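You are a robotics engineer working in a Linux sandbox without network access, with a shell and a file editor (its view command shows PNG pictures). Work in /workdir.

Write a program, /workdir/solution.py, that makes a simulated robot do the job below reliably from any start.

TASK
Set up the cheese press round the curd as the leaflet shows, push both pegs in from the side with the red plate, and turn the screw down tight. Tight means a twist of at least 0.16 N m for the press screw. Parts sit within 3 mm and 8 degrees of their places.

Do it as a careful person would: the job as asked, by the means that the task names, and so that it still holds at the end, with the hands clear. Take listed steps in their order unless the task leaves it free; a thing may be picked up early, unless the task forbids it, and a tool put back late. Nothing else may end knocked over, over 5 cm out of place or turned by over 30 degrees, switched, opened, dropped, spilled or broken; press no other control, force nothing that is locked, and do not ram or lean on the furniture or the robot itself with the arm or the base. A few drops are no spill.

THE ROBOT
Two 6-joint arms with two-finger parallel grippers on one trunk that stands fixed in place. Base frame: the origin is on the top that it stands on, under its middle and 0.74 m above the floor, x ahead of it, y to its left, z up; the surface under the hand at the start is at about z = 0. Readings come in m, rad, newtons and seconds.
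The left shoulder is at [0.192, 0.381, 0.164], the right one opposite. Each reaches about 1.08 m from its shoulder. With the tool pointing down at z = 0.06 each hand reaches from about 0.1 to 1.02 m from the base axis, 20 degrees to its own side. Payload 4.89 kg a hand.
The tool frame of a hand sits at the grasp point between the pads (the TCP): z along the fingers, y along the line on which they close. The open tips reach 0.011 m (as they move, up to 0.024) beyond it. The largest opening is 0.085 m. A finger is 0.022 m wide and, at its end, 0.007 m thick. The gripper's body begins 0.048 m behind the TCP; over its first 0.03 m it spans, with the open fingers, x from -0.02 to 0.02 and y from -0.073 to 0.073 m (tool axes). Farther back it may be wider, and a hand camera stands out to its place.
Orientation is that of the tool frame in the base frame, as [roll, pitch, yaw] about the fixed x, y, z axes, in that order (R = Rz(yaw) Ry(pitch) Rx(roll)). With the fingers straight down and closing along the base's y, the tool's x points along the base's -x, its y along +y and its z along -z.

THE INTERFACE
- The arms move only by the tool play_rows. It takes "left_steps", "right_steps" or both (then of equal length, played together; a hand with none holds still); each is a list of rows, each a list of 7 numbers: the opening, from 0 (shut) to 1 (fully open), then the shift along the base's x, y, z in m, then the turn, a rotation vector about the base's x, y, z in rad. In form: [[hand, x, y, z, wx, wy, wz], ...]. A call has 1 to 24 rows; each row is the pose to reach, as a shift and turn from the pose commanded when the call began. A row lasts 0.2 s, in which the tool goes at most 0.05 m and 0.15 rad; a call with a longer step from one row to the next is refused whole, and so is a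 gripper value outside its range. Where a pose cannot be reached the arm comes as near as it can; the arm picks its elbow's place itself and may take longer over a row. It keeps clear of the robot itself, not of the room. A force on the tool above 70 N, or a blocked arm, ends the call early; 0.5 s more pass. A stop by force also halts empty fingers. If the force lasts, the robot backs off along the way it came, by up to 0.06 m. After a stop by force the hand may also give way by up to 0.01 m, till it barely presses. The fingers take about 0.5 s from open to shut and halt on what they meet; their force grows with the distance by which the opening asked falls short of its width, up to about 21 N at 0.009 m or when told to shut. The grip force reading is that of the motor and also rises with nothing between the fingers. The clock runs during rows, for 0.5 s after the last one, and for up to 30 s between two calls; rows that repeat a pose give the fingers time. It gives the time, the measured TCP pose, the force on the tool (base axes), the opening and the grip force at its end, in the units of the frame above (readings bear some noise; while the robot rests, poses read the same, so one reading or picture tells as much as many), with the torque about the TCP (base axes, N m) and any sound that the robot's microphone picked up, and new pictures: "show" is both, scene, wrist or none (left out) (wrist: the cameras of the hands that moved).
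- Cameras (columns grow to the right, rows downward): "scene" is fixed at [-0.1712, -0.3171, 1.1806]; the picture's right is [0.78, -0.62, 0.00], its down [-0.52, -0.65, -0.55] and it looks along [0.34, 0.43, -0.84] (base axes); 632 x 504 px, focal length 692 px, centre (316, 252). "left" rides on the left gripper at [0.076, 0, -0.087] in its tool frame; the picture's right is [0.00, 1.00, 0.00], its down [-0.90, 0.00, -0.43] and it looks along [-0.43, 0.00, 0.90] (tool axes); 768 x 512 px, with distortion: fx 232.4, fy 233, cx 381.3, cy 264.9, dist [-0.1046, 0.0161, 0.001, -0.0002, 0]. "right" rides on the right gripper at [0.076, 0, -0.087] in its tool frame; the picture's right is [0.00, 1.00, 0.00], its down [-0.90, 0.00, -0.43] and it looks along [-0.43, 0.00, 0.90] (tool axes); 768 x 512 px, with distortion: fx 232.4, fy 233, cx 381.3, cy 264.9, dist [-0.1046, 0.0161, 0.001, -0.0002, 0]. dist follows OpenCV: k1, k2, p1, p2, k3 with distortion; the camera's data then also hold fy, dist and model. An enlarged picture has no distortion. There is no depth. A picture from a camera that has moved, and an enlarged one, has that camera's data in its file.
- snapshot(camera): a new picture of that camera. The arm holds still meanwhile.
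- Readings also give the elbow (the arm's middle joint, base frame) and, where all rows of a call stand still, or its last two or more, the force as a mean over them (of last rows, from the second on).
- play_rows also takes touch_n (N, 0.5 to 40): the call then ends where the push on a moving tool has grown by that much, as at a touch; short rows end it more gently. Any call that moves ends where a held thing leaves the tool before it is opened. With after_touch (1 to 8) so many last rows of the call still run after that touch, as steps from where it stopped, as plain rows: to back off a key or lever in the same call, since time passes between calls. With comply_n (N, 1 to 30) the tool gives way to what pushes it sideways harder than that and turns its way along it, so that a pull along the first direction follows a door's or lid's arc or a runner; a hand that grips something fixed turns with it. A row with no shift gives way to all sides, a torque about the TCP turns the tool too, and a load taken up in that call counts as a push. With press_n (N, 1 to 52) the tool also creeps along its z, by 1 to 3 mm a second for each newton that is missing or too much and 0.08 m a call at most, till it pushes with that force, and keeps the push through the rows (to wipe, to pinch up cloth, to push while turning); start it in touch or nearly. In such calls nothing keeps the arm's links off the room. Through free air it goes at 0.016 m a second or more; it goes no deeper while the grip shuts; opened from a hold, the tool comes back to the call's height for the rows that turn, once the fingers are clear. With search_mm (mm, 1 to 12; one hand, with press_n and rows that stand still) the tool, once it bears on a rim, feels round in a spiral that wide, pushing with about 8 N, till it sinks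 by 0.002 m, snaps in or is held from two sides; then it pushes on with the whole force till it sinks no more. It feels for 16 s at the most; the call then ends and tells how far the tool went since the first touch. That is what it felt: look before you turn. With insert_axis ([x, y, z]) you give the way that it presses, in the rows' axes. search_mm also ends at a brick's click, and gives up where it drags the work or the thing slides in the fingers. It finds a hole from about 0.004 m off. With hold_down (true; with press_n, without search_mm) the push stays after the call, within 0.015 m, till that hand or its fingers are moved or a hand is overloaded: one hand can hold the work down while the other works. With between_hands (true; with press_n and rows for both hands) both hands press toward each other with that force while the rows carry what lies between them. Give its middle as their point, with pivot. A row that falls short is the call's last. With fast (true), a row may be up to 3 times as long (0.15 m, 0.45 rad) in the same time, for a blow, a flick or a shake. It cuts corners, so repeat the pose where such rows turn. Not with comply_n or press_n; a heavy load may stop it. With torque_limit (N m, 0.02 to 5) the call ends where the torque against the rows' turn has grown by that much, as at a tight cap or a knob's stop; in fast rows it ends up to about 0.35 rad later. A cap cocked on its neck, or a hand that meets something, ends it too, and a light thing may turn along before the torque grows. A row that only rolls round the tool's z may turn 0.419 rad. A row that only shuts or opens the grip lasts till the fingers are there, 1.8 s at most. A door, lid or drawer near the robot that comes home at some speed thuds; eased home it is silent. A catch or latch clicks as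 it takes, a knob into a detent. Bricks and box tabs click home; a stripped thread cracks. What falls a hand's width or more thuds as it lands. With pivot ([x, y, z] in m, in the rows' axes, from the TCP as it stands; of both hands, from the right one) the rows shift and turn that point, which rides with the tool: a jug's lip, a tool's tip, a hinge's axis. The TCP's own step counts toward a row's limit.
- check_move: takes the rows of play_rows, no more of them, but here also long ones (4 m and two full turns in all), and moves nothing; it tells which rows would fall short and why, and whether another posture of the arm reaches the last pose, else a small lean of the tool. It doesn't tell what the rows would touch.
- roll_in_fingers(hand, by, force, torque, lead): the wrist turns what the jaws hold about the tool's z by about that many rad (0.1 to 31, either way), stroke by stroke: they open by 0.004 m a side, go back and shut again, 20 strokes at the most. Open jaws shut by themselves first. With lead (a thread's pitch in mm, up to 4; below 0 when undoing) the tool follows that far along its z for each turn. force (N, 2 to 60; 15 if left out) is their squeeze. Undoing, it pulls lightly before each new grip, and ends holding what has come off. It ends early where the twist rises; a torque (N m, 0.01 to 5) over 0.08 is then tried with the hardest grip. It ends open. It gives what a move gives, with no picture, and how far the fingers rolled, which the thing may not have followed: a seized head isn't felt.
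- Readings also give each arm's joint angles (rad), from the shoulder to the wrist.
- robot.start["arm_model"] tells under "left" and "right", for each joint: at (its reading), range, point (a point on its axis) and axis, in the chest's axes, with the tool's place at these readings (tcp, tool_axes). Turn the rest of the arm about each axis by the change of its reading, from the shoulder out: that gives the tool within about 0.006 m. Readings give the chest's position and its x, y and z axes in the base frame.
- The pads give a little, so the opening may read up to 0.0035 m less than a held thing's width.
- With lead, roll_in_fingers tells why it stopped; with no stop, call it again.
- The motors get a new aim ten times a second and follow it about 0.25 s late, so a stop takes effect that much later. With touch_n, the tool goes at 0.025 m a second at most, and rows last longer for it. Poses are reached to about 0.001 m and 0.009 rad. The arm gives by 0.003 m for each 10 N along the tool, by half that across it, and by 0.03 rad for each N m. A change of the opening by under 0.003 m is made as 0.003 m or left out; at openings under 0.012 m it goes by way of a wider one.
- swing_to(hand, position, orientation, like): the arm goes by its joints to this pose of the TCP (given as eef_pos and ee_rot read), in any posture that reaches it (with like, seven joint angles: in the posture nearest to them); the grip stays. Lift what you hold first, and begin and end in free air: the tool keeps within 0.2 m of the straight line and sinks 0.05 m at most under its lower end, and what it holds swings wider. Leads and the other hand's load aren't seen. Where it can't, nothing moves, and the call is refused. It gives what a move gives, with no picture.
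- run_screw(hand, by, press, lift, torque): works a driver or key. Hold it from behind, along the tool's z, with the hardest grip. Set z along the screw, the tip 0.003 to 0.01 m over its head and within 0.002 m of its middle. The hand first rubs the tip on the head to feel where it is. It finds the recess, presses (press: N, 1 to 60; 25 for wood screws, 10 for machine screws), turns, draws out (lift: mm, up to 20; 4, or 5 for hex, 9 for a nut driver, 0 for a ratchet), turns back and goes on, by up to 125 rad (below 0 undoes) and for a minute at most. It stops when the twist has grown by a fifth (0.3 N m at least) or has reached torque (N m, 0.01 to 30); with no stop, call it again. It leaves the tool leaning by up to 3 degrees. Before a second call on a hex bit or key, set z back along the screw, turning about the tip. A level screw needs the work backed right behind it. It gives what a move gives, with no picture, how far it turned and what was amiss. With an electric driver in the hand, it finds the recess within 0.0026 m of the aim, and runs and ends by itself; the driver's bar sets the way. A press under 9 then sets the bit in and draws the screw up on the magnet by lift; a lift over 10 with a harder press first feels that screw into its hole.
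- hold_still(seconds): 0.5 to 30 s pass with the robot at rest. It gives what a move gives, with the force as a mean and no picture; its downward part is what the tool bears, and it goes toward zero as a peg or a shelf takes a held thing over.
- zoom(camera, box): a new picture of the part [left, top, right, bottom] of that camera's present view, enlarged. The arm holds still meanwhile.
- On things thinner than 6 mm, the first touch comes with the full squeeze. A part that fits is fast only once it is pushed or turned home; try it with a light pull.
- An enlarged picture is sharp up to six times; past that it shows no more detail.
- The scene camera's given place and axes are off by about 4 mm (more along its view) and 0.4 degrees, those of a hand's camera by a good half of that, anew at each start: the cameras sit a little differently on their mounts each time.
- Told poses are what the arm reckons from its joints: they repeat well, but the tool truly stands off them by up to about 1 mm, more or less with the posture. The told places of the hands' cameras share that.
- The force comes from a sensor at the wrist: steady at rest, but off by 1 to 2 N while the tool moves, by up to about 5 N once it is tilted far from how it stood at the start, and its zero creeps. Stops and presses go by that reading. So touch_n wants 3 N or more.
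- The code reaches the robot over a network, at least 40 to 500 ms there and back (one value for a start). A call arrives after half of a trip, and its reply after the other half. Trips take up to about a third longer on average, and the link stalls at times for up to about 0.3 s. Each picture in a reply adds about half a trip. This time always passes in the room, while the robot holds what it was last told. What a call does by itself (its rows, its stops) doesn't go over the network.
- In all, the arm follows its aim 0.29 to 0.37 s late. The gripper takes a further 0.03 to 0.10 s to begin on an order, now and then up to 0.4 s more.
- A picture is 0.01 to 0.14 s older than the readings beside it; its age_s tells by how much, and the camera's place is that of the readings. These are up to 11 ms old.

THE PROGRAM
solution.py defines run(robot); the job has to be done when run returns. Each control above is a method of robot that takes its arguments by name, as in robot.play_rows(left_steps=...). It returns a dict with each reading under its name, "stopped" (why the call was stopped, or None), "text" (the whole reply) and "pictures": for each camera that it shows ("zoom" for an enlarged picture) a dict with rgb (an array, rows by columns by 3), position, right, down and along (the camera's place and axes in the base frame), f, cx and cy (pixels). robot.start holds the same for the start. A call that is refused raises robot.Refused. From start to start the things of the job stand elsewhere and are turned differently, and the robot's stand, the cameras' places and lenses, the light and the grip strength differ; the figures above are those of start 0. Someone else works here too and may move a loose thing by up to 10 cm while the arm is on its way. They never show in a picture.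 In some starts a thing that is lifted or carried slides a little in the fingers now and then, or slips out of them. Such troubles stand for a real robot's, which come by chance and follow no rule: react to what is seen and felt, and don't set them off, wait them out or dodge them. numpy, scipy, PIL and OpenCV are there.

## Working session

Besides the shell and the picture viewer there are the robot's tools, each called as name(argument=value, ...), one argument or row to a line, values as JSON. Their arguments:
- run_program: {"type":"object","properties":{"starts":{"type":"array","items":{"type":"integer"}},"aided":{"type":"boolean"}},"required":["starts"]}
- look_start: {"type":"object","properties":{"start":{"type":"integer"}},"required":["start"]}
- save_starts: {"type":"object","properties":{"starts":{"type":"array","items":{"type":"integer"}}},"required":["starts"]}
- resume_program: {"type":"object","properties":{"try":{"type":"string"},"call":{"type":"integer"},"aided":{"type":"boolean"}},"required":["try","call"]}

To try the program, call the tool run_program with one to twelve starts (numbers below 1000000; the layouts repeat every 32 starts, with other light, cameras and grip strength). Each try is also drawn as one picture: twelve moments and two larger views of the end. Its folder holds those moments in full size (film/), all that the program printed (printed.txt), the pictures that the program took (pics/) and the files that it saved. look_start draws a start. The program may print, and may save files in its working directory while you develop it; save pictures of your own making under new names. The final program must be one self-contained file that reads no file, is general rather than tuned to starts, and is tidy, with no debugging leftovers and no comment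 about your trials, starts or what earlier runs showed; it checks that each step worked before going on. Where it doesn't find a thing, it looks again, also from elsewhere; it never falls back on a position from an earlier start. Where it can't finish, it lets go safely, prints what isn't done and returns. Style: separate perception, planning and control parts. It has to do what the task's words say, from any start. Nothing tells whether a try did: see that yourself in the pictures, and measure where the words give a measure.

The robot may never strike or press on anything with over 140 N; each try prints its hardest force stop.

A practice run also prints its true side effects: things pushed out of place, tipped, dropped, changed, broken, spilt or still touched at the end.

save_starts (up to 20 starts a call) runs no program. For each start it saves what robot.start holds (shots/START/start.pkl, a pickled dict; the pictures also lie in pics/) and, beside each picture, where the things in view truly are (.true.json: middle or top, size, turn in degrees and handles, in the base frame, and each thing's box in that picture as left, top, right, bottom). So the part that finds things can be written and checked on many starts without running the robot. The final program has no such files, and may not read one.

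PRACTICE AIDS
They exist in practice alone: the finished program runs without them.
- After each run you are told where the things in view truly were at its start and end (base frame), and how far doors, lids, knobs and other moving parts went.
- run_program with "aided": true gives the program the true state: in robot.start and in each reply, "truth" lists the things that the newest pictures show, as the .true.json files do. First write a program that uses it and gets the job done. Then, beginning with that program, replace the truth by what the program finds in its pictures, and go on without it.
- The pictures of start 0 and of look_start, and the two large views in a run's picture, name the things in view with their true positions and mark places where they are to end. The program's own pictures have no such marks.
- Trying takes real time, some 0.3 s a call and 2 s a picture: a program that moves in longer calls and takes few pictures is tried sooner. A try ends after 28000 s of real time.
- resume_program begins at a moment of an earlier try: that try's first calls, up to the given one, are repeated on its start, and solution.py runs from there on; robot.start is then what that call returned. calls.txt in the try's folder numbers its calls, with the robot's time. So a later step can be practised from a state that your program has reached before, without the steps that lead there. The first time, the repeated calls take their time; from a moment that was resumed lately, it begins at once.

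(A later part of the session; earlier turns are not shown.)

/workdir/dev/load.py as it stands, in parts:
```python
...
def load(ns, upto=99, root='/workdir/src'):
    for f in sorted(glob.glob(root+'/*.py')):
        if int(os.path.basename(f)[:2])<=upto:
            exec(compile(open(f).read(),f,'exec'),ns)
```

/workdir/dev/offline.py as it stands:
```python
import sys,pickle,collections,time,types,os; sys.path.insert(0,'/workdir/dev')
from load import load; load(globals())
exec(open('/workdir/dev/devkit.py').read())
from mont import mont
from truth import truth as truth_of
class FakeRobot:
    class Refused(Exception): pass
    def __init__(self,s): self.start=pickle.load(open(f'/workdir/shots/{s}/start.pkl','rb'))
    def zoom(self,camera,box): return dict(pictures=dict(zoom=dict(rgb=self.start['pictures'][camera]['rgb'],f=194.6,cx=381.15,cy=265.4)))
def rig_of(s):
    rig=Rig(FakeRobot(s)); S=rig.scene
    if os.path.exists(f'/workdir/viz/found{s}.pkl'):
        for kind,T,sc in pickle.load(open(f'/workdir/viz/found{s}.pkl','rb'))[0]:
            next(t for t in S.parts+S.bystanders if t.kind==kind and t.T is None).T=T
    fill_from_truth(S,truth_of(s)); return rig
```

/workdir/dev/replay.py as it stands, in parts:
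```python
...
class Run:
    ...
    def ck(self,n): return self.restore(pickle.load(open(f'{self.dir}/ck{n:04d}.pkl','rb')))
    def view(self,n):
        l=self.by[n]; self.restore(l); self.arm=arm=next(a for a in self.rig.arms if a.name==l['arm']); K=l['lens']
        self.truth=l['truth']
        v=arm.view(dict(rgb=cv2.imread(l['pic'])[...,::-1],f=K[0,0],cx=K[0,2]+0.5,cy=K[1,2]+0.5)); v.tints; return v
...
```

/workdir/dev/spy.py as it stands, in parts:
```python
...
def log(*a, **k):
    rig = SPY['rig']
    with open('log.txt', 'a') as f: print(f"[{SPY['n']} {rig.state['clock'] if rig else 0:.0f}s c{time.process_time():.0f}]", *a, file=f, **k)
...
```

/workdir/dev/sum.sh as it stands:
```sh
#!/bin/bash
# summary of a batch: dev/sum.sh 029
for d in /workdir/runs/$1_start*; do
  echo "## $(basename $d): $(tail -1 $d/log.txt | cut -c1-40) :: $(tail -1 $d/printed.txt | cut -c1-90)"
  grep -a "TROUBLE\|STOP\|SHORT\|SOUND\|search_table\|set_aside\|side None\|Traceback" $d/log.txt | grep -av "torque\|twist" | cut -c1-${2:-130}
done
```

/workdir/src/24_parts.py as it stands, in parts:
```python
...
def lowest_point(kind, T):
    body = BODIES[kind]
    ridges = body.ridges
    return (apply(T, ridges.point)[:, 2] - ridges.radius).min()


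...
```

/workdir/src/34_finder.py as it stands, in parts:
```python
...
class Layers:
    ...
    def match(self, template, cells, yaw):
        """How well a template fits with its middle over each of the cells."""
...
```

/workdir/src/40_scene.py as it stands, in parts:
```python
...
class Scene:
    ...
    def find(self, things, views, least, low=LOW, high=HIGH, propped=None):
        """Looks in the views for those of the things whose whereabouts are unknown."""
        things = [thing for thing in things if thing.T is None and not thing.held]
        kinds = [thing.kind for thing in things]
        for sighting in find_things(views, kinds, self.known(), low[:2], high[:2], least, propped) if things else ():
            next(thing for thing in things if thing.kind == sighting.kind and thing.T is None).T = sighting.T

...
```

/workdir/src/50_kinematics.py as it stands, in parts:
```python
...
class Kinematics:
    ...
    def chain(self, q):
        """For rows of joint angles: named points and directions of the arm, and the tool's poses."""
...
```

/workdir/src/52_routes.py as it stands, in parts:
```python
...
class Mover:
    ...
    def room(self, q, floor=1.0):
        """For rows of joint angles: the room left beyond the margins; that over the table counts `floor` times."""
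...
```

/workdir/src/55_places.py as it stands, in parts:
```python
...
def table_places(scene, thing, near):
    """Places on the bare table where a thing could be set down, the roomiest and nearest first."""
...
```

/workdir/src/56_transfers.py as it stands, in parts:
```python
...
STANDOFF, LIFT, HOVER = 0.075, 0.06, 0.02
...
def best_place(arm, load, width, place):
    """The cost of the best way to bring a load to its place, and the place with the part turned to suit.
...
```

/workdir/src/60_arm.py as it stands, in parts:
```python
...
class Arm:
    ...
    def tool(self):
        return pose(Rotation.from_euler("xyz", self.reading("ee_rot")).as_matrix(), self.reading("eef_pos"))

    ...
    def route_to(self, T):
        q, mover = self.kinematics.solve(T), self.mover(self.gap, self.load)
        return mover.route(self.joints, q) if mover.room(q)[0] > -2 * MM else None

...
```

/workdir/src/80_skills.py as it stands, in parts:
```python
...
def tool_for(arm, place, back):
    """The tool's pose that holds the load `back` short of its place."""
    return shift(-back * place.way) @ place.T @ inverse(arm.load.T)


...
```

```bash
cd /workdir; sl(){ awk -F'[][ ]' -v a=$2 -v b=$3 '$2>=a && $2<=b' runs/$1/log.txt | cut -c1-135; }; sl 041_start105 300 306 | tail -5; sl 041_start105 358 386;  sl 041_start105 457 540 | grep -av "refit base"; sed -n '530,540p' runs/041_start105/calls.txt | cut -c1-200
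```

```text
[302 712s c209]     go touch 4 -> True off[0.  0.7 6. ] F[0.1 0.  1.3] gap 40.0
[302 712s c209]   pushed block [-1.1  0.8  3.4]
[306 717s c209]     refit block 0.92 v1 d[ 0.2 -0.1  0.7] r3 e[ 0.1 -0.2  0. ]
[306 717s c209]   seat block True [-0.3  0.6  0.3]
[306 717s c209] == post post right cost 0.54 g0.00 w20/38 tilt 0 side 1 at [ 0.367 -0.33   0.096] park -1.0
[358 822s c257]     relocate_press True
[358 822s c282]   seat follower True [ 2.3  0.7 30.9]
[358 822s c282]   seat block True [-2.1  1.   1.4]
[358 822s c283] == post post right cost 1.90 g1.09 w30/48 tilt 37 side -1 at [ 0.158 -0.137  0.026] park -1.0
[362 863s c283]     refit post 0.84 v1 d[ 0.5 -0.6 -8.7] r75 e[ 0.8  0.5 -7.5]
[364 864s c283]     refit post 0.84 v1 d[-0.8 -0.  -0.5] r6 e[-0.   0.5 -8. ]
[366 866s c283]     refit post 0.89 v1 d[-1.2 -1.3  1.6] r28 e[-1.3 -0.9 -6.4]
[368 870s c283]     go touch 5 -> False off[ 0.7  0.2 -0. ] F[ 0.4 -3.1  0. ] gap 48.4
[369 872s c283]     grip gap 27.9 f40.8
[372 875s c284]     held post 0.85 d[ 1.8 -0.4 -5.8] r[ -2. -54.  -4.] e[0.3 0.3 0.2]
[373 875s c284]   STOP play_rows stopped in row 11 (right hand): the held thing left the tool; the commanded pose is now the measured o
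[374 880s c284]     grip gap 0.0 f30.0
[374 880s c284] TROUBLE the post slipped out of the right hand
[374 880s c284] -- look_again [ 0.302 -0.083  0.137]
[385 905s c303]     relocate_press True
[385 905s c305]     refit peg 0.30 v4 d[0. 0. 0.] r0 e[ 1.   0.4 -0.1]
[385 905s c309] |     found | post 0.76 [ 0.26 -0.07] | peg 0.69 [ 0.27 -0.14]
[385 905s c309]   STOP (off) follower [0.367, 0.013, 0.097] tilt 0 6 mm
[385 905s c309]   seat follower False [3.8 0.5 1.8]
[385 905s c327] == follower block left cost 2.45 g0.00 w40/58 tilt 0 side None at [0.368 0.014 0.115] park -1.0
[457 1040s c341]     refit block 0.92 v1 d[-0.1  0.1  0.8] r6 e[-0.2  0.2  0.4]
[457 1040s c341]   seat block True [-0.5  0.   1.9]
[457 1040s c342] == post post right cost 2.39 g1.35 w28/46 tilt 30 side -1 at [ 0.311 -0.23   0.016] park -1.0
[462 1058s c343]     refit post 0.82 v1 d[ 0.  -0.7 -1. ] r3 e[-0.5  0.2  0.2]
[464 1060s c343]     refit post 0.78 v1 d[-0.1 -0.2 -0.2] r3 e[-0.6  0.   0. ]
[466 1064s c343]     go touch 5 -> False off[ 0.1  0.1 -0.1] F[0.  0.2 0.2] gap 46.0
[467 1065s c343]     grip gap 27.9 f40.6
[470 1069s c343]     held post 0.81 d[-0.6  0.1  0.6] r[ 0.  6. -0.] e[-0.3  0.1 -0.4]
[474 1081s c345]     look covers 0.94 f215
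[474 1081s c345]     held post 0.90 d[-1.1  0.   0.7] r[-1.  8.  1.] e[1.1 0.1 1. ]
[477 1082s c345]     look covers 0.94 f215
[477 1082s c346]     held post 0.89 d[-1.3  0.   0.7] r[-0. 16.  1.] e[1.3 0.2 0.9]
[479 1088s c346]     go touch 4 -> True off[ 0.3 -0.   6.8] F[0.  1.6 2.8] gap 27.9
[479 1088s c346]   pushed post [-0.2  0.3  4.3]
[483 1094s c346]     refit post 0.90 v1 d[ 2.5  0.2 -0.3] r5 e[ 2.9 -0.   0.4]
[483 1094s c346]   seat post False [-0.5  2.8  2.8]
[483 1094s c346] TROUBLE the post does not seem to sit right
[483 1094s c346] -- look_again [ 0.381 -0.074  0.107]
[495 1132s c355]     relocate_press True
[495 1132s c359]   seat block True [-2.2  0.4  0.8]
[495 1132s c359]   seat post True [-1.6  0.4  9.5]
[495 1132s c363] == post beam left cost 4.71 g0.50 w36/54 tilt 0 side None at [0.22  0.03  0.015] park -1.0
[500 1161s c364]     refit beam 0.82 v1 d[-0.3 -0.4 -0.1] r4 e[-0.5  0.1  0.1]
[502 1163s c364]     refit beam 0.85 v1 d[ 0.  -0.1  0. ] r4 e[-0.5 -0.   0.1]
[504 1167s c364]     go touch 5 -> False off[0.6 0.7 0.1] F[ 0.5 -0.6  0.6] gap 53.7
[505 1169s c364]     grip gap 36.1 f40.4
[508 1172s c364]     held beam 0.87 d[0.  0.7 0.1] r[-2. -4.  1.] e[-0.1 -0.4  0.4]
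[509 1174s c364]   STOP (made) drop of beam at [0.203 0.061 0.082]
[510 1176s c364]     grip gap 0.0 f33.1
[510 1176s c364] TROUBLE the beam slipped out of the left hand
[510 1176s c364] -- look_again [0.203 0.061 0.082]
[519 1194s c372]     relocate_press True
[519 1194s c374] |     found | beam 0.85 [0.2  0.04]
[519 1194s c375]   STOP (off) peg [0.278, -0.139, 0.007] tilt 42 7 mm
[519 1194s c380] == post post right cost 7.18 g3.15 w28/32 tilt 30 side 1 at [ 0.263 -0.073  0.016] park -1.0
[524 1222s c380]     refit post 0.80 v1 d[-0.2 -0.1 -0.5] r3 e[0.3 0.1 0.1]
[526 1224s c380]     refit post 0.80 v1 d[0.1 0.9 0.1] r7 e[0.4 1.  0.2]
[528 1228s c380]     go touch 5 -> False off[ 0.5 -0.1  0.2] F[ 0.5 -1.   0.1] gap 31.9
[529 1230s c380]     grip gap 27.9 f40.7
[532 1233s c380]     held post 0.82 d[-1.4 -0.4 -0. ] r[-1. 29. -3.] e[ 0.6  2.4 -0.4]
[532 1233s c380] TROUBLE the post can't be brought to its place as it is held
[533 1233s c381]     held post 0.81 d[-1.4 -0.3 -0.1] r[-1. 28. -3.] e[ 0.6  2.5 -0.3]
[533 1233s c381] TROUBLE the post can't be brought to its place as it is held
[533 1233s c381] -- set_aside 
[535 1240s c381]   STOP play_rows stopped in row 7 (right hand): the force on the tool passed its limit at 83 N (the readings are from 
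[536 1243s c381] TROUBLE the right arm was stopped: stopped in row 7 (right hand): the force on the tool passed its limit at 83 N (the 
[536 1243s c381] -- set_aside 
[537 1243s c381]   STOP play_rows stopped in row 3 (right hand): the force on the tool passed its limit at 103 N (the readings are from
[538 1246s c381] TROUBLE the right arm was stopped: stopped in row 3 (right hand): the force on the tool passed its limit at 103 N (the
[538 1246s c381] -- set_aside 
[539 1246s c381]   STOP play_rows stopped in row 3 (right hand): the force on the tool passed its limit at 89 N (the readings are from 
[540 1248s c381] TROUBLE the right arm was stopped: stopped in row 3 (right hand): the force on the tool passed its limit at 89 N (the 
[540 1248s c381] -- set_aside 
530 1231.7 s play_rows
531 1233.2 s play_rows
532 1233.3 s zoom
533 1233.6 s zoom
534 1239.5 s play_rows
535 1241.3 s play_rows
536 1243.3 s play_rows
537 1244.5 s play_rows
538 1245.7 s play_rows
539 1246.8 s play_rows
540 1247.8 s play_rows
```

View /workdir/runs/041_start105/film.png

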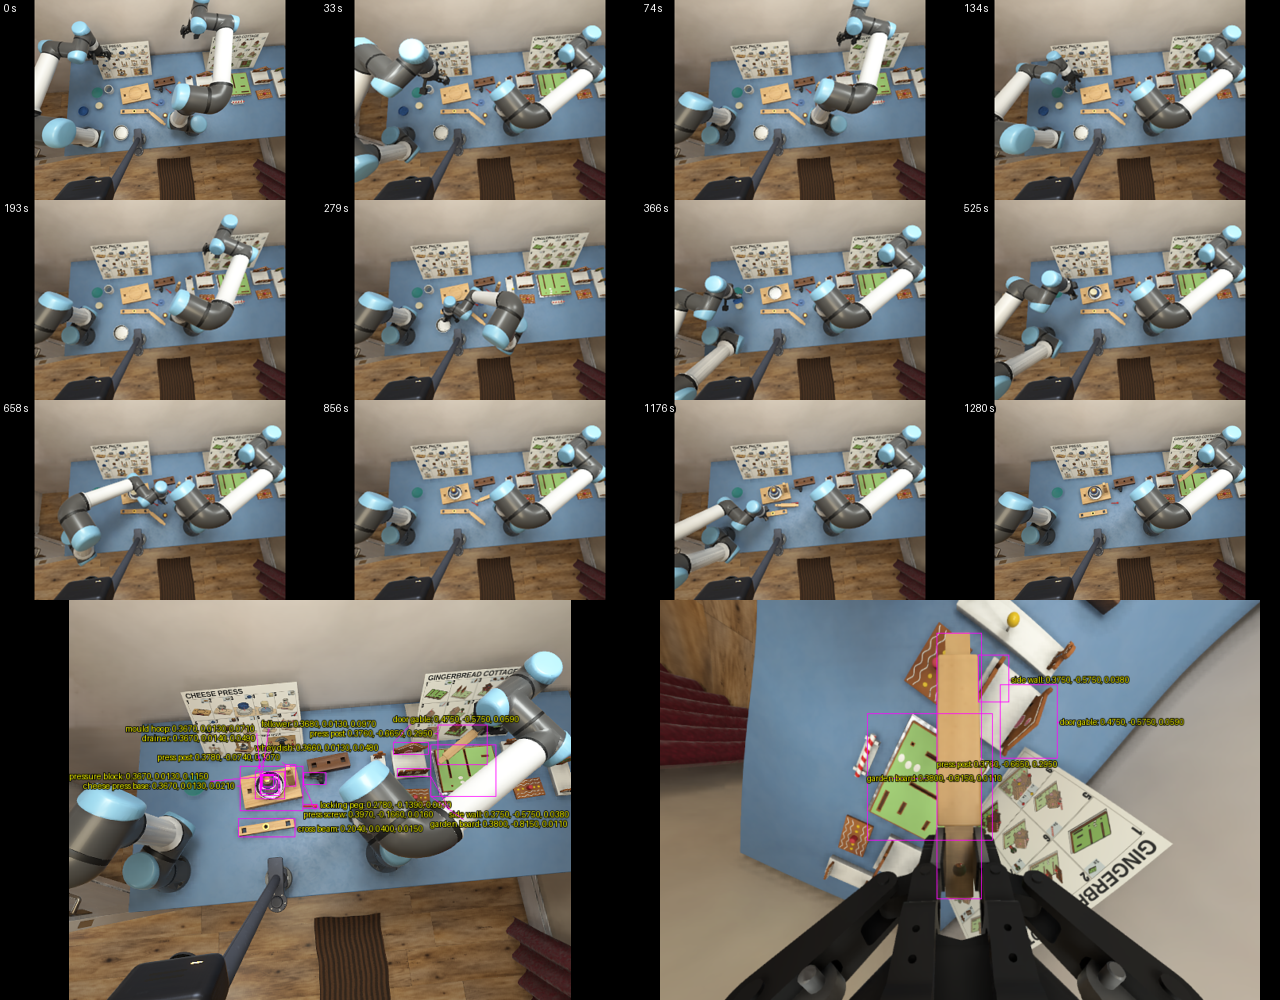

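```bash
cd /workdir; cat src/52_routes.py; cat > /tmp/t6.py <<'E'
exec(open('/workdir/dev/replay.py').read())
R=Run('041_start105'); R.ck(510); v=R.view(533); arm=R.arm; S=R.rig.scene
print(np.round(arm.tool,3), np.round(arm.joints,2)); thing=arm.load.thing
for spot in table_places(S, thing, arm.tool[:3, 3]):
    cost, place = best_place(arm, arm.load, arm.gap, spot)
    if np.isfinite(cost):
        T=tool_for(arm, place, place.entry + HOVER); legs=arm.route_to(T)
        print('spot',np.round(place.T,3),cost,legs is not None)
        if legs is not None:
            mover=arm.mover(arm.gap,arm.load)
            for leg in legs:
                tools=arm.kinematics.chain(leg)['tool']; room=mover.room(leg)
                print('leg',len(leg))
                for i in np.linspace(0,len(leg)-1,8).astype(int):
                    P=tools[i]@arm.load.T
                    print('  ',np.round(leg[i],2),np.round(tools[i][:3,3],3),'low',round(lowest_point('post',P),3),'room',round(room[i]*1000,1))
            break
E
python /tmp/t6.py
```

```text
# ======================================================================================
# Planning: clearance and routes
# ======================================================================================

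Load = namedtuple("Load", "thing T")

# With less room than this, a pose or route is a last resort.
SCANT = 0.003


def within_berth(free, berth):
    """The room beside a part of the robot; all the berth counts as scant room, for the arm may well be let in there."""
    over, band = free - LEAST_BERTH + SCANT, berth - LEAST_BERTH + SCANT
    return over - np.clip(over, 0, band) * (1 - SCANT / band)


@lru_cache(None)
def load_spheres(kind):
    points = BODIES[kind].skin(7 * MM)[0]
    points = points[np.linspace(0, len(points) - 1, min(len(points), 140)).astype(int)]
    return np.column_stack([points, np.zeros(len(points)), np.full(len(points), 0.5 * MM)])


class Mover:
    """One arm with a given opening and load, checked against the scene."""

    LINK_SPHERES = (4, 12, 4, 12, 5, 4, 4)
    LINK_MARGINS = np.repeat([0.004, 0.01, 0.012, 0.012, 0.012, 0.012, 0.012], LINK_SPHERES)

    def __init__(self, scene, kinematics, gap, load=None, ignore=(), others=()):
        self.scene, self.kinematics, self.others = scene, kinematics, list(others)
        self.ignore = set(ignore) | ({load.thing} if load else set())
        self.hand = hand_spheres(round(gap / MM))
        self.robot_spheres = sum(self.LINK_SPHERES) + len(self.hand)
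        if load:
            carried = load_spheres(load.thing.kind)
            self.hand = np.vstack([self.hand, np.column_stack([apply(load.T, carried[:, :3]), carried[:, 3:]])])

    def spheres(self, q):
        """Centres (pose, sphere, 3), radii and margins of the spheres that stand for arm, hand and load."""
        centres, radii = [], []
        for (start, end, radius), n in zip(arm_capsules(self.kinematics, q), self.LINK_SPHERES):
            centres.append(start[:, None] + np.linspace(0, 1, n)[:, None] * (end - start)[:, None])
            radii += [radius] * n
        tool = self.kinematics.chain(q)["tool"]
        centres.append(np.einsum("nij,sj->nsi", tool[:, :3, :3], self.hand[:, :3]) + tool[:, None, :3, 3])
        return (np.concatenate(centres, 1), np.append(radii, self.hand[:, 3]),
                np.append(self.LINK_MARGINS, self.hand[:, 4]))

    def room(self, q, floor=1.0):
        """For rows of joint angles: the room left beyond the margins; that over the table counts `floor` times."""
        q = np.atleast_2d(q)
        room = np.full(len(q), -1.0)
        usable = ~np.isnan(q).any(1)
        if not usable.any():
            return room
        centres, radii, margins = self.spheres(q[usable])
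        needed = radii + margins
        free = self.scene.distance(centres, needed + 0.03, self.ignore) - needed
        free = np.minimum(free, floor * (centres[..., 2] - needed))
        links = np.cumsum(self.LINK_SPHERES)
        robot = np.arange(len(radii)) < self.robot_spheres

        def beside(spheres, gaps, berth):
            free[:, spheres] = np.minimum(free[:, spheres], within_berth(
                gaps - needed[spheres], np.where(robot[spheres], berth, LEAST_BERTH)))

        for capsule in self.scene.stand + self.others:
            spheres = slice(0 if capsule in self.others else links[2], None)
            beside(spheres, capsule.depth(centres[:, spheres]), capsule.berth)
        inner, outer = slice(0, links[1]), slice(links[4], None)
        beside(outer, (np.linalg.norm(centres[:, outer, None] - centres[:, None, inner], axis=-1) - radii[inner]).min(2), OWN_BERTH)
        lower_arm, hand = np.r_[links[2] + 3:links[3]:2, links[3]:links[4]], links[6] + np.flatnonzero(self.hand[:, :2].any(1))
        beside(hand, np.linalg.norm(centres[:, hand, None] - centres[:, None, lower_arm], axis=-1).min(2) - radii[links[2]], OWN_BERTH)
        room[usable] = free.min(1)
        return room

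    def room_on(self, lines, leeway=0.0):
        """The least room on each line of tool poses; negative also where a joint would have to jump."""
        q = self.kinematics.solve(lines.reshape(-1, 4, 4)).reshape(*lines.shape[:2], 6)
        room = np.where(np.abs(np.diff(q, axis=1, prepend=q[:, :1])).max((1, 2)) < 0.5, 1.0, -1.0)
        for steps in (q[:, :1], q[:, 1:]):
            live = room >= 0
            if live.any() and steps.shape[1]:
                found = self.room(steps[live].reshape(-1, 6), 8).reshape(live.sum(), -1)
                room[live] = np.minimum(room[live], found.min(1) + leeway)
        return room

    def route(self, start, goal, spare=(0.02, 0.009, SCANT, 0.0), thorough=True):
        """Legs (arrays of joint angles) that lead from one posture to another, low and with room to spare."""
        k = self.kinematics
        end_room = self.room([start, goal])

        def clear(legs, wanted):
            q = np.vstack(legs)
            if np.isnan(q).any():
                return False
            tool = k.chain(q)["tool"][:, :3, 3]
            limit = np.full(len(q), wanted)
            for end, room in zip((0, -1), end_room):
                away = np.linalg.norm(tool - tool[end], axis=1) + 0.1 * np.abs(q - q[end]).max(1)
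                limit = np.minimum(limit, min(room, 0.004) - MM + 0.2 * np.maximum(away - 0.03, 0))
            return all((self.room(q[s]) >= limit[s]).all() for s in (slice(3, None, 6), slice(None)))

        def raised(c, high, far=None):
            c = c.copy()
            c[2] = max(c[2], high)
            c[1] = min(c[1] if far is None else far, np.sqrt(max(0.79 ** 2 - c[2] ** 2, 0)))
            return c

        def candidates(a, b):
            heights = min(a[2], b[2]) + np.array([0.04, 0.08, 0.12, 0.16, 0.2, 0.25, 0.3, 0.36])
            for high in heights:
                yield [a, raised(a, high), raised(b, high), b]
            for high, far in itertools.product(heights[1::2], (0.35, 0.5, 0.22)):
                yield [a, raised(a, high), raised(a, high, far), raised(b, high, far), raised(b, high), b]
            rng = np.random.default_rng(0)
            for _ in range(40 * thorough):
                via = raised(a + rng.uniform(-0.2, 1.2, 6) * (b - a), rng.uniform(0.25, 0.5), rng.uniform(0.2, 0.6))
                yield [a, raised(a, a[2] + rng.uniform(0, 0.25)), via, raised(b, b[2] + rng.uniform(0, 0.25)), b]

        ends = k.to_polar(start), k.to_polar(goal)
        exits = [self.clear_above(end) for end in ends]
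        for wanted in spare:
            for corners in itertools.chain([ends], candidates(*exits)):
                corners = [ends[0], *corners, ends[1]]
                legs = [k.sweep(c, d) for c, d in zip(corners, corners[1:]) if np.abs(c - d).max() > 1e-4]
                if not legs or clear(legs, wanted):
                    return legs
        return None

    def clear_above(self, polar):
        """A polar posture itself if the hand can rise from it, or else the nearest one beside it from which it can."""
        steps = [np.zeros(6)] + [size * np.array([pan, far, 0, 0, 0, 0]) for size in (0.04, 0.08, 0.14)
                                 for pan, far in ((0, 1), (0, -1), (2, 0), (-2, 0), (1.5, 1), (-1.5, 1), (1.5, -1), (-1.5, -1))]
        least = min(self.room(self.kinematics.from_polar(polar[None]))[0], 0.004) - MM
        for step in steps:
            rise = np.array([0, 0, np.clip(0.35 - polar[2], 0, 0.16), 0, 0, 0])
            way = np.vstack([np.linspace(polar, polar + step, 6), np.linspace(polar + step, polar + step + rise, 7)])
            if self.room(self.kinematics.from_polar(way)).min() >= least:
                return polar + step
        return polar
[[-0.075 -0.996 -0.042  0.263]
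 [-0.863  0.086 -0.498 -0.07 ]
 [ 0.499 -0.001 -0.866  0.088]
 [ 0.     0.     0.     1.   ]] [ 0.88  0.23  1.99  1.78  1.86 -0.53]
spot [[ 1.    0.    0.    0.12]
 [ 0.    1.    0.   -0.14]
 [ 0.    0.    1.    0.  ]
 [ 0.    0.    0.    1.  ]] 1.3789831165251987 True
leg 3
   [ 0.88  0.23  1.99  1.78  1.86 -0.53] [ 0.263 -0.07   0.089] low 0.058 room 28.6
   [ 0.88  0.23  1.99  1.78  1.86 -0.53] [ 0.263 -0.07   0.089] low 0.058 room 28.6
   [ 0.88  0.23  1.99  1.78  1.86 -0.53] [ 0.263 -0.07   0.089] low 0.058 room 28.6
   [ 0.88  0.23  1.99  1.78  1.86 -0.53] [ 0.263 -0.07   0.089] low 0.058 room 28.6
   [ 0.88  0.21  1.98  1.74  1.86 -0.53] [ 0.263 -0.07   0.1  ] low 0.07 room 28.6
   [ 0.88  0.21  1.98  1.74  1.86 -0.53] [ 0.263 -0.07   0.1  ] low 0.07 room 28.6
   [ 0.88  0.21  1.98  1.74  1.86 -0.53] [ 0.263 -0.07   0.1  ] low 0.07 room 28.6
   [ 0.88  0.19  1.96  1.71  1.86 -0.53] [ 0.263 -0.07   0.112] low 0.082 room 28.6
leg 75
   [ 0.88  0.19  1.96  1.71  1.86 -0.53] [ 0.263 -0.07   0.112] low 0.082 room 28.6
   [ 0.92  0.2   1.95  1.63  1.87 -0.06] [ 0.24  -0.075  0.114] low 0.081 room 34.1
   [0.97 0.21 1.94 1.54 1.87 0.46] [ 0.216 -0.082  0.118] low 0.087 room 42.4
   [1.01 0.22 1.92 1.45 1.88 0.93] [ 0.196 -0.09   0.124] low 0.083 room 61.3
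   [1.06 0.23 1.91 1.36 1.89 1.45] [ 0.174 -0.099  0.131] low 0.072 room 60.7
   [1.1  0.24 1.9  1.27 1.89 1.92] [ 0.156 -0.107  0.14 ] low 0.061 room 43.5
   [1.14 0.25 1.88 1.18 1.9  2.44] [ 0.137 -0.117  0.151] low 0.057 room 31.9
   [1.19 0.27 1.87 1.09 1.91 2.96] [ 0.12  -0.126  0.164] low 0.068 room 37.3
leg 5
   [1.19 0.27 1.87 1.09 1.91 2.96] [ 0.12  -0.126  0.164] low 0.068 room 37.3
   [1.19 0.27 1.87 1.09 1.91 2.96] [ 0.12  -0.126  0.164] low 0.068 room 37.3
   [1.19 0.28 1.88 1.11 1.91 2.96] [ 0.12  -0.126  0.154] low 0.058 room 31.7
   [1.19 0.28 1.88 1.11 1.91 2.96] [ 0.12  -0.126  0.154] low 0.058 room 31.7
   [1.19 0.29 1.89 1.14 1.91 2.96] [ 0.12  -0.126  0.144] low 0.048 room 26.8
   [1.19 0.29 1.89 1.14 1.91 2.96] [ 0.12  -0.126  0.144] low 0.048 room 26.8
   [1.19 0.31 1.9  1.17 1.91 2.96] [ 0.12  -0.126  0.134] low 0.038 room 22.7
   [1.19 0.32 1.91 1.19 1.91 2.96] [ 0.12  -0.126  0.124] low 0.028 room 19.6
```

```bash
cd /workdir; cp solution.py /tmp/sol_keep.py; cat > solution.py <<'E'
import numpy as np, cv2
def run(robot):
    print({k: v for k, v in robot.start.items() if k.startswith('right') or k == 'text'})
    for c in ('scene', 'right'):
        cv2.imwrite(f'{c}_now.png', robot.snapshot(camera=c)['pictures'][c]['rgb'][..., ::-1])
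E
```

```text
(no output)
```

resume_program(
  try="041_start105",
  call=535,
)

```text
start 105: the program ran to its end; ended at 1242 s after 2 calls; force stops 1, the hardest at 83 N; side effects: cp post1 is still touched; picture: runs/042_start105/film.png
truly, at the start (base frame, m): cheese press base middle [0.367, 0.013, 0.021], turned 98.0 degrees; press post middle [0.367, -0.33, 0.096], turned 55.0 degrees; locking peg middle [0.272, -0.138, 0.006], turned -7.0 degrees; press post middle [0.158, -0.138, 0.025], turned -44.0 degrees; locking peg middle [0.373, -0.261, 0.006], turned -48.0 degrees; whey dish middle [0.062, 0.141, 0.012], turned 176.0 degrees; drainer middle [0.261, 0.443, 0.009], turned 68.0 degrees; round curd middle [0.291, 0.31, 0.018], turned 54.0 degrees; mould hoop middle [0.419, 0.228, 0.026], turned -81.0 degrees; follower middle [0.279, -0.191, 0.017], turned 159.0 degrees; pressure block middle [0.167, -0.213, 0.013], turned -20.0 degrees; cross beam middle [0.22, 0.029, 0.015], turned -94.0 degrees; press screw middle [0.391, -0.171, 0.016], turned -12.0 degrees; leaflet middle [0.624, 0.076, 0.133], turned -89.0 degrees; gingerbread man middle [0.46, -0.445, 0.045], turned -90.0 degrees; curd saucer middle [0.41, 0.335, 0.004], turned -90.0 degrees
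truly, at the end (base frame, m): cheese press base middle [0.367, 0.013, 0.021], turned 98.0 degrees; press post middle [0.378, -0.074, 0.107], turned -83.0 degrees; locking peg middle [0.278, -0.139, 0.007], turned 1.0 degrees; press post middle [0.119, -0.142, 0.095], turned -180.0 degrees; locking peg middle [0.321, -0.32, 0.007], turned 27.0 degrees; whey dish middle [0.366, 0.013, 0.048], turned 155.0 degrees; drainer middle [0.367, 0.014, 0.049], turned 37.0 degrees; round curd middle [0.367, 0.013, 0.063], turned 58.0 degrees; mould hoop middle [0.367, 0.013, 0.071], turned -104.0 degrees; follower middle [0.368, 0.013, 0.097], turned -178.0 degrees; pressure block middle [0.367, 0.013, 0.115], turned -27.0 degrees; cross beam middle [0.204, 0.04, 0.015], turned -86.0 degrees; press screw middle [0.397, -0.166, 0.016], turned -14.0 degrees; peg rest middle [0.259, -0.341, 0.007], turned -89.0 degrees; red lollipop middle [0.27, -0.433, 0.037], turned -90.0 degrees; post holder middle [0.452, -0.233, 0.017], turned -83.0 degrees
{'text': "clock: 1241.3\nleft_eef_pos: [0.4049, 0.7091, 0.3419]\nleft_ee_rot: [-3.141, -0.004, -2.14]\nleft_force: [0.7, -0.9, 0.2]\nleft_moment: [0.11, 0.12, 0.02]\nleft_finger_gap: 0.0\nleft_grasp_force: 33.1\nleft_joint angles: [-1.0, -0.147, 0.0, 1.717, 1.569, 1.571, 0.002]\nleft_elbow: [0.0319, 0.3641, 0.5849]\nright_eef_pos: [0.1194, -0.1252, 0.1632]\nright_ee_rot: [3.138, 1.096, 1.566]\nright_force: [0.4, -2.6, 2.8]\nright_moment: [0.34, 0.09, -0.03]\nright_finger_gap: 0.018\nright_grasp_force: 41.0\nright_joint angles: [1.19, 0.279, 0.0, 1.861, 1.075, 1.906, 2.964]\nright_elbow: [0.0971, -0.309, 0.5729]\nright joints allow a turn about the tool's z of: [0.0, -5.934]\nchest position: [-0.0001, -0.0, 0.1639]\nchest axes: [[1.0, 0.0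, 0.0], [0.0, 1.0, 0.0], [0.0, 0.0, 1.0]]\nstops so far: 1, the hardest at 83 N\nstopped in row 7 (right hand): the force on the tool passed its limit at 83 N (the readings are from after the stop); the commanded pose is now the measured one", 'right_eef_pos': [0.1194, -0.1252, 0.1632], 'right_ee_rot': [3.138, 1.096, 1.566], 'right_force': [0.4, -2.6, 2.8], 'right_moment': [0.34, 0.09, -0.03], 'right_finger_gap': 0.018, 'right_grasp_force': 41.0, 'right_joint angles': [1.19, 0.279, 0.0, 1.861, 1.075, 1.906, 2.964], 'right_elbow': [0.0971, -0.309, 0.5729], "right joints allow a turn about the tool's z of": [0.0, -5.934]}
```

```bash
cd /workdir; cat > /tmp/t7.py <<'E'
import glob,re,collections
takes=collections.Counter(); slips=[]
for d in sorted(glob.glob('/workdir/runs/0[34]*_start*')):
    if int(d.split('/')[-1][:3])<29: continue
    try: L=open(d+'/log.txt',errors='ignore').read().splitlines()
    except: continue
    t0=kind=None; made=False; g=''
    for i,l in enumerate(L):
        m=re.match(r'\[(\d+) (\d+)s',l)
        if not m: continue
        t=int(m[2])
        if '] == ' in l and 'cost' in l: kind=l.split()[5]; g=re.search(r'w\d+/\d+ tilt \d+',l)[0]; t0=None; made=False
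        if 'grip gap' in l and kind and t0 is None: t0=t; takes[kind]+=1
        if '(made)' in l: made=True
        if 'TROUBLE' in l and 'slipped' in l and not made:
            w=next((x for x in L[i:i+3] if 'look_again' in x),'')
            slips.append((kind,d[-11:],t-t0,g,w[w.find('look_again')+11:]))
print(takes); print(collections.Counter(s[0] for s in slips))
for s in sorted(slips): print(*s)
E
python /tmp/t7.py
```

```text
Counter({'peg': 140, 'post': 108, 'screw': 83, 'curd': 66, 'dish': 62, 'beam': 57, 'drainer': 56, 'hoop': 56, 'block': 54, 'follower': 52})
Counter({'peg': 15, 'dish': 5, 'screw': 4, 'post': 3, 'beam': 3, 'curd': 1})
beam /035_start6 6 w36/54 tilt 0 [0.143 0.009 0.154]
beam /036_start6 5 w36/54 tilt 0 [0.142 0.009 0.075]
beam 038_start32 4 w36/43 tilt 20 [0.249 0.319 0.074]
curd 041_start98 13 w56/74 tilt 6 [0.348 0.013 0.081]
dish /034_start5 4 w5/23 tilt 19 [0.2   0.11  0.027]
dish 038_start32 7 w5/23 tilt 19 [0.289 0.48  0.073]
dish 038_start48 3 w5/23 tilt 19 [0.258 0.214 0.026]
dish 038_start48 5 w5/23 tilt 19 [0.268 0.23  0.072]
dish 40_start107 5 w5/23 tilt 20 [0.228 0.266 0.072]
peg /032_start8 7 w16/34 tilt 13 [ 0.318 -0.282  0.223]
peg /032_start8 7 w16/34 tilt 26 [ 0.407 -0.266  0.12 ]
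peg /032_start8 7 w8/15 tilt 7 [ 0.342 -0.382  0.05 ]
peg /035_start2 4 w16/34 tilt 14 [ 0.253 -0.198  0.067]
peg /035_start6 3 w16/34 tilt 14 [ 0.348 -0.206  0.021]
peg /036_start5 7 w16/23 tilt 27 [ 0.295 -0.111  0.149]
peg /036_start6 9 w16/34 tilt 14 [ 0.314 -0.117  0.24 ]
peg /036_start6 15 w16/34 tilt 14 [ 0.367 -0.009  0.358]
peg 035_start18 5 w8/26 tilt 6 [ 0.15  -0.334  0.067]
peg 038_start40 5 w16/34 tilt 26 [ 0.215 -0.218  0.066]
peg 038_start40 9 w16/34 tilt 26 [ 0.25  -0.004  0.132]
peg 038_start40 12 w16/34 tilt 26 [0.277 0.016 0.184]
peg 039_start71 5 w16/34 tilt 14 [ 0.174 -0.216  0.067]
peg 40_start107 8 w16/34 tilt 14 [0.305 0.005 0.132]
peg 41_start102 5 w16/34 tilt 14 [ 0.346 -0.207  0.068]
post /032_start5 6 w20/38 tilt 0 [ 0.27  -0.287  0.266]
post 040_start96 5 w20/38 tilt 0 [0.146 0.092 0.155]
post 41_start105 8 w30/48 tilt 37 [ 0.302 -0.083  0.137]
screw /032_start8 36 w15/33 tilt 13 [ 0.345 -0.071  0.224]
screw /034_start5 6 w52/70 tilt 1 [ 0.239 -0.179  0.077]
screw 036_start13 7 w52/70 tilt 31 [0.216 0.132 0.136]
screw 41_start112 5 w52/70 tilt 16 [0.297 0.261 0.076]
```

```bash
cd /workdir; dev/sum.sh 041 125 | awk '/start105/{skip=1} /start106/{skip=0} !skip' | grep -av "no way was found\|SOUND" | head -90
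```

```text
## 041_start102: [605 2106s c881] END :: not done: the peg is not fitted; the screw is not fitted; the screw is not tight
[113 281s c79]   STOP (made) drop of curd at [0.428 0.243 0.117]
[114 283s c79] TROUBLE the curd slipped out of the left hand
[240 566s c123]   STOP (made) drop of post at [ 0.336 -0.075  0.156]
[241 568s c123] TROUBLE the left hand's grip was unsteady
[332 756s c132]   STOP play_rows stopped in row 4 (right hand): the held thing left the tool; the commanded pose is now the m
[333 759s c132] TROUBLE the peg slipped out of the right hand
## 041_start106: [727 1514s c296] END :: the press is set up, pegged and tight
[155 320s c105]   STOP (made) drop of hoop at [0.384 0.07  0.124]
[156 322s c105] TROUBLE the hoop slipped out of the left hand
[234 483s c147]   STOP (made) drop of block at [0.384 0.018 0.152]
[235 484s c147] TROUBLE the block slipped out of the left hand
[375 748s c204] == peg peg right cost 3.03 g0.70 w16/34 tilt 46 side None at [ 0.201 -0.293  0.007] park -1.0
[444 867s c213]   STOP (made) drop of screw at [0.382 0.021 0.252]
[445 869s c213] TROUBLE the screw slipped out of the left hand
[558 1175s c241]   STOP (again)
[611 1282s c257]   STOP (again)
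[657 1370s c271]   STOP (again)
[702 1456s c285]   STOP (again)
## 041_start109: [776 1704s c263] END :: not done: a peg is not pushed home
[88 217s c67]   STOP (made) drop of dish at [0.356 0.115 0.078]
[89 219s c67] TROUBLE the dish slipped out of the left hand
[137 340s c100]   STOP (made) drop of curd at [0.526 0.291 0.196]
[138 342s c100] TROUBLE the curd slipped out of the left hand
[527 1160s c184]   STOP (again)
[571 1257s c198]   STOP (again)
[615 1352s c212]   STOP (again)
[659 1447s c225]   STOP (again)
[703 1542s c239]   STOP (again)
[750 1642s c253]   STOP (again)
## 041_start111: [959 2627s c1814] END :: not done: the hoop is not fitted; the follower is not fitted; the block is not fitted; the
[87 211s c65]   STOP (made) drop of dish at [ 0.338 -0.078  0.078]
[88 213s c65] TROUBLE the dish slipped out of the left hand
[167 400s c131]   STOP (made) drop of curd at [0.402 0.022 0.162]
[168 402s c131] TROUBLE the curd slipped out of the right hand
[182 442s c168] == curd curd right cost 6.09 g3.00 w56/74 tilt 46 side None at [0.401 0.161 0.029] park -1.0
[201 515s c170] TROUBLE the curd can't be brought to its place as it is held
[201 515s c170] -- set_aside 
[253 653s c208]   STOP (made) drop of hoop at [0.379 0.022 0.348]
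[254 655s c208] TROUBLE the hoop slipped out of the left hand
[267 690s c245] -- search_table 
[323 823s c435]   STOP (off) hoop [0.689, 0.446, 0.033] tilt 90 9000 mm
[323 823s c435] -- search_table 
[384 994s c559] TROUBLE the hoop is not where it was seen
[395 1020s c588] -- search_table 
[451 1152s c702]   STOP (off) hoop [0.689, 0.446, 0.033] tilt 90 9000 mm
[451 1152s c702] -- search_table 
[513 1326s c840] TROUBLE the hoop is not where it was seen
[526 1362s c869] -- search_table 
[582 1494s c987]   STOP (off) hoop [0.689, 0.446, 0.033] tilt 90 633 mm
[587 1536s c995] TROUBLE the hoop is not where it was seen
[599 1570s c1024] -- search_table 
[655 1703s c1144]   STOP (off) hoop [0.689, 0.446, 0.033] tilt 90 632 mm
[659 1736s c1151] TROUBLE the hoop is not where it was seen
[670 1763s c1180] -- search_table 
[726 1895s c1296]   STOP (off) hoop [0.689, 0.446, 0.033] tilt 90 9000 mm
[726 1895s c1296] -- search_table 
[788 2070s c1452] TROUBLE the hoop is not where it was seen
[801 2106s c1481] -- search_table 
[857 2238s c1595]   STOP (off) hoop [0.689, 0.446, 0.033] tilt 90 9000 mm
[857 2238s c1595] -- search_table 
[917 2404s c1730] TROUBLE the hoop has to be taken another way
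[930 2455s c1754]   STOP (off) hoop [0.689, 0.446, 0.033] tilt 90 538 mm
[944 2526s c1780]   STOP (off) hoop [0.689, 0.446, 0.033] tilt 90 538 mm
[958 2598s c1805]   STOP (off) hoop [0.689, 0.446, 0.033] tilt 90 538 mm
## 041_start112: [813 1744s c305] END :: not done: a peg is not pushed home
[168 347s c115] == follower post right cost 4.13 g1.65 w28/46 tilt 29 side None at [ 0.286 -0.211  0.018] park -1.0
[397 753s c147]   STOP (made) drop of screw at [0.338 0.013 0.252]
[398 754s c147] TROUBLE the screw slipped out of the right hand
[421 833s c174]   STOP play_rows stopped in row 4 (left hand): the held thing left the tool; the commanded pose is now the me
[422 836s c174] TROUBLE the screw slipped out of the left hand
[441 889s c203] == screw screw right cost 6.92 g1.80 w12/30 tilt 60 side None at [0.213 0.182 0.045] park -1.0
[454 937s c205] TROUBLE the screw can't be brought to its place as it is held
[454 937s c205] -- set_aside 
[609 1325s c237]   STOP (again)
[653 1415s c251]   STOP (again)
[698 1505s c265]   STOP (again)
[743 1596s c280]   STOP (again)
[788 1686s c294]   STOP (again)
## 041_start114: [832 1859s c344] END :: the press is set up, pegged and tight
[87 216s c66]   STOP (made) drop of dish at [0.346 0.166 0.108]
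[88 217s c66] TROUBLE the dish slipped out of the left hand
[160 373s c115]   STOP (made) drop of curd at [0.383 0.55  0.238]
[161 374s c115] TROUBLE the curd slipped out of the left hand
[183 432s c130]   STOP play_rows stopped in row 5 (left hand): the held thing left the tool; the commanded pose is now the me
[184 435s c130] TROUBLE the left hand's grip was unsteady
[311 647s c148]   STOP (made) drop of post at [ 0.341 -0.043  0.356]
[312 648s c148] TROUBLE the post slipped out of the right hand
[337 719s c165]   STOP (made) drop of post at [ 0.341 -0.148  0.377]
[338 720s c165] TROUBLE the post slipped out of the right hand
```

```bash
cd /workdir; cat dev/why.py | head -60; cat dev/rest_test.py | head -40; cat src/22_robot_shapes.py; ls runs/041_start102/*.pkl | tail -22 | head -4
```

```text
exec(open('/workdir/dev/offline.py').read())
def setq(arm,q):
    a=np.array(arm.rig.state[arm.name+'_joint angles'],float); a[Kinematics.JOINTS]=q; arm.rig.state[arm.name+'_joint angles']=a
def draw_top(S,c,r=0.17,px=420):
    im=np.full((px,px,3),255,np.uint8); P=lambda p:((np.asarray(p)[...,:2]-c[:2])/r*px/2+px/2)[...,::-1].astype(np.int32)
    if S.clutter is not None:
        g=np.stack(np.meshgrid(np.linspace(-r,r,px)+c[0],np.linspace(-r,r,px)+c[1],[0.004],indexing='ij'),-1).reshape(-1,3)
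        im[(ndimage.map_coordinates(S.clutter,((g-S.LOW)/S.CELL).T,order=1,mode='nearest')<0).reshape(px,px)]=(200,230,200)
    for t in S.known():
        for so in t.body.solids: cv2.polylines(im,[cv2.convexHull(P(apply(t.T,so.hull)))],True,(0,0,0),1)
        cv2.putText(im,t.kind,tuple(map(int,P(t.middle))),0,0.4,(255,0,0))
    for b in ((0.06,0.42),(0.06,-0.42)): cv2.circle(im,tuple(map(int,P(b))),int(0.078/r*px/2),(0,0,255))
    return im
def blame(m,T):
    q=m.kinematics.solve(T[None])
    if np.isnan(q).any(): return -1,'ik'
    c,r,mg=m.spheres(q); room=m.room(q,8)[0]; need=r+mg; best=(9,'')
    for t in m.scene.known(m.ignore):
        d=t.body.depth(apply(inverse(t.T),c[0]))-need; i=np.argmin(d); best=min(best,(d[i],f'{t.kind}#{i-45}r{r[i]*1000:.0f}'))
    d=8*(c[0,:,2]-need); i=np.argmin(d); best=min(best,(d[i],f'floor#{i-45}'))
    return room,(best[1] if abs(best[0]-room)<1e-3 else 'robot/clutter')
if __name__=='__main__':
  ims=[]
  for spec in sys.argv[1:]:
    s,want=spec.split(','); rig=rig_of(int(s)); S=rig.scene
    for arm in rig.arms: setq(arm,arm.parking())
    for kind in KIT[1:]:
        things=[t for t in S.parts if t.kind==kind and not t.fitted and t.T is not None]; places=open_places(S,kind)
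        if kind==want:
            for th in things:
                if plan_transfer(rig.arms,[th],places): continue
                res=[]
                for arm in rig.arms:
                    for g in grasps_for(kind):
                        T=th.T
                        if kind not in FOLDS and abs(T[2,2])<0.9: T=frame(T[:3,3],T[:3,2],Z)
                        tools=T@symmetries(kind)@g.T; tools=tools[(tools[:,2,2]<-0.35)&(np.abs(tools[:,2,1])<0.4)]
                        for tl in tools:
                            m=arm.mover(g.gap,None,[th]); w=min([blame(m,tl@shift(0,0,-b)) for b in (0,0.03,0.075)]+[blame(arm.mover(g.width,None,[th]),tl)])
                            res.append((round(w[0]*1000,1),w[1],arm.name,round(g.cost,2)))
                print(s,kind,np.round(th.middle,3),*sorted(res,reverse=True)[:5]); ims.append(draw_top(S,th.middle))
            break
        th=things[0]; th.T=places[0].T; th.fitted=True; th.side=places[0].side
  mont(ims,'/workdir/viz/a.png',4,1)
# every part in every way of resting: can it be brought into the press?
exec(open('/workdir/dev/offline.py').read())
def setq(arm,q):
    a=np.array(arm.rig.state[arm.name+'_joint angles'],float); a[Kinematics.JOINTS]=q; arm.rig.state[arm.name+'_joint angles']=a
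s=int(sys.argv[1]); rig=rig_of(s); S=rig.scene; rng=np.random.default_rng(s)
for arm in rig.arms: setq(arm,arm.parking())
for kind in KIT[1:]:
    th=[t for t in S.parts if t.kind==kind and not t.fitted][0]
    last=sum(t.kind==kind and not t.fitted for t in S.parts)==1
    for i,rest in enumerate(rests_of(kind) if last else []):
        if i==0 or (sys.argv[2:] and kind not in sys.argv[2:]): continue
        for _ in range(200):
            T=shift(*(S.base.middle[:2]+rng.uniform(-0.25,0.25,2)),0)@turn(Z,rng.uniform(0,7))@rest; P=apply(T,skin_of(kind)[0][::5])
            if S.distance(P,0.03,[th]).min()>0.01 and min(c.depth(P).min() for c in S.stand)>0.08 and P[:,1].max()<S.left_edge+0.2: break
        th.T=T; out=[]; t0=time.time(); keep={t:t.T for t in S.loose()}
        for k in range(4):
            P=plan_step(rig,kind,[])
            if P is None: out.append('FAIL'); break
            out.append(f'{P.thing.kind}:{P.arm.name[0]}{P.cost:.1f}/g{P.grasp.cost:.1f}')
            if P.place.side is not None: break
            P.thing.T=P.place.T
            if leans(P.thing.kind,P.thing.T): T2=levelled(P.thing.kind,P.thing.T); P.thing.T=shift(-lowest_point(P.thing.kind,T2)*Z)@T2
        for t,v in keep.items(): t.T=v
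        print(s,kind,i,T[:2,3].round(2),*out,f'{time.time()-t0:.0f}s',flush=True)
    pl=open_places(S,kind)[0]; th.T=pl.T; th.fitted=True; th.side=pl.side
# ======================================================================================
# The robot's own shape
# ======================================================================================

FULL_GAP, PAD_GIVE = 0.0853, 1.3 * MM
CAMERA_MOUNT = frame((0.0756, 0, -0.087), (-0.4307, 0, 0.9025), Y)
TOOL_DOWN = frame((0, 0, 0), -Z, -X)

# The robot may stop an arm that comes nearer than this to its own shoulder and column, a column's foot, or the other arm.
OWN_BERTH, FOOT_BERTH, OTHER_BERTH, LEAST_BERTH = 0.028, 0.042, 0.034, 0.005


def finger_reach(gap):
    """How far the finger tips stand beyond the tool's origin at an opening."""
    return 0.011 - 0.044 + np.sqrt(0.0575 ** 2 - (0.037 - (FULL_GAP - gap) / 2) ** 2)


def bar(a, b, width, thickness):
    """A link of the gripper, between two points (y, z) of the tool frame."""
    a, b = np.array([0, *a]), np.array([0, *b])
    half = np.array([width, thickness, thickness]) / 2
    return Block(-half, half + np.linalg.norm(b - a) * Z, radius=0.45 * thickness, place=frame(a, b - a, X))


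def finger_pads(gap):
    y, tip = gap / 2, finger_reach(gap)
    return [Block((-0.011, y, tip - 0.038), (0.011, y + 0.0073, tip), place=turn(Z, a)) for a in (0, np.pi)]


@lru_cache(None)
def gripper_body(gap_mm):
    """The gripper in the tool frame, for an opening in whole millimetres."""
    gap = gap_mm * MM
    y, tip, shut = gap / 2, finger_reach(gap), 1 - gap / FULL_GAP
    solids = finger_pads(gap)
    elbow = (0.063 - 0.012 * shut ** 1.5, -0.088 + 0.024 * shut)
    for a in (0, np.pi):
        solids.append(Block((-0.008, y + 0.007, tip - 0.045), (0.008, y + 0.0138, tip - 0.0065), place=turn(Z, a)))
    for s in (-1, 1):
        inner, outer = (s * (y + 0.0075), tip - 0.043), (s * (y + 0.026), tip - 0.051)
        solids += [bar(inner, (s * 0.013, -0.078), 0.036, 0.012), bar(inner, outer, 0.026, 0.012),
                   bar(outer, (s * elbow[0], elbow[1]), 0.027, 0.013)]
    solids += [Block((-0.017, -0.022, -0.075), (0.017, 0.022, -0.049)),
               Block((-0.02, -0.05, -0.095), (0.02, 0.05, -0.066), radius=0.012)]
    return Body(solids)


def spheres_in(block):
    """Spheres (x, y, z, radius) that fill a block."""
    radius = block.half.min()
    ticks = [np.linspace(lo + radius, hi - radius, int(np.ceil((hi - lo - 2 * radius) / (1.9 * radius) - 0.01)) + 1)
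             for lo, hi in zip(block.low, block.high)]
    centres = apply(block.place, list(itertools.product(*ticks)))
    return np.column_stack([centres, np.full(len(centres), radius)])


@lru_cache(None)
def hand_spheres(gap_mm):
    """Rows of (x, y, z, radius, margin) that stand for the gripper and its camera."""
    solids = gripper_body(gap_mm).solids
    corners = np.vstack([pad.corners() for pad in solids[:2]])
    groups = [(np.column_stack([corners, np.zeros(len(corners))]), MM),
              (np.vstack([spheres_in(s) for s in solids[:4]]), 1.2 * MM),
              (np.vstack([spheres_in(s) for s in solids[4:]]), 3 * MM),
              (np.array([[0, 0, -0.105, 0.04], [0, 0, -0.135, 0.043], [-0.042, 0, -0.105, 0.022],
                         [0.05, 0, -0.11, 0.02], [0.082, -0.01, -0.099, 0.024], [0.082, 0.01, -0.099, 0.024]]), 8 * MM)]
    return np.vstack([np.column_stack([rows, np.full(len(rows), margin)]) for rows, margin in groups])


def arm_capsules(kinematics, q):
    """The arm's links as (start, end, radius), from the shoulder to the wrist, for rows of joint angles."""
    c = kinematics.chain(q)
    side, link, elbow, wrist, knuckle = (c[k] for k in ("side", "link", "elbow", "wrist", "knuckle"))
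    base, tool_z = kinematics.base + 0 * side, c["tool"][:, :3, 2]
    offset = kinematics.shoulder_offset * side
    return [(base + 0.05 * side, base + 0.158 * side, 0.062), (base + offset, elbow + offset, 0.052),
            (elbow + 0.02 * side, elbow + 0.155 * side, 0.06), (elbow, wrist, 0.042),
            (wrist - 0.015 * side, wrist + 0.11 * side, 0.042), (knuckle - 0.11 * link, knuckle, 0.042),
            (knuckle - 0.02 * tool_z, knuckle + 0.085 * tool_z, 0.042)]


def stand_capsules(bases):
    """What of the robot never moves: the arms' columns and the camera pole between them."""
    found = [((0, 0, 0), (0, 0, 0.03), 0.05), ((-0.08, 0, 0.075), (0.025, 0, 0.075), 0.035),
             ((-0.01, 0, 0.08), (-0.2, 0, 0.9), 0.025)]
    for base in bases:
        foot = base * [1, 1, 0]
        found += [(foot, foot + 0.016 * Z, 0.078), (foot + 0.054 * Z, foot + 0.056 * Z, 0.062, FOOT_BERTH),
                  (foot + 0.062 * Z, base + 0.015 * Z, 0.062, OWN_BERTH)]
    return [Capsule(*c) for c in found]


class Capsule:
    """A round-ended rod in the base frame; it screens and collides like a body, and arms give it a berth."""

    def __init__(self, start, end, thickness, berth=LEAST_BERTH):
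        self.start, self.span = np.ravel(start).astype(float), np.ravel(end) - np.ravel(start)
        self.thickness, self.berth = thickness, berth
        self.middle = self.start + self.span / 2
        self.radius = np.linalg.norm(self.span) / 2 + thickness

    def depth(self, points, within=None):
        p = points - self.start
        p = p - np.clip(p @ self.span / (self.span @ self.span), 0, 1)[..., None] * self.span
        return np.sqrt(np.einsum("...i,...i", p, p)) - self.thickness
runs/041_start102/ck0333.pkl
runs/041_start102/ck0368.pkl
runs/041_start102/ck0376.pkl
runs/041_start102/ck0388.pkl
```

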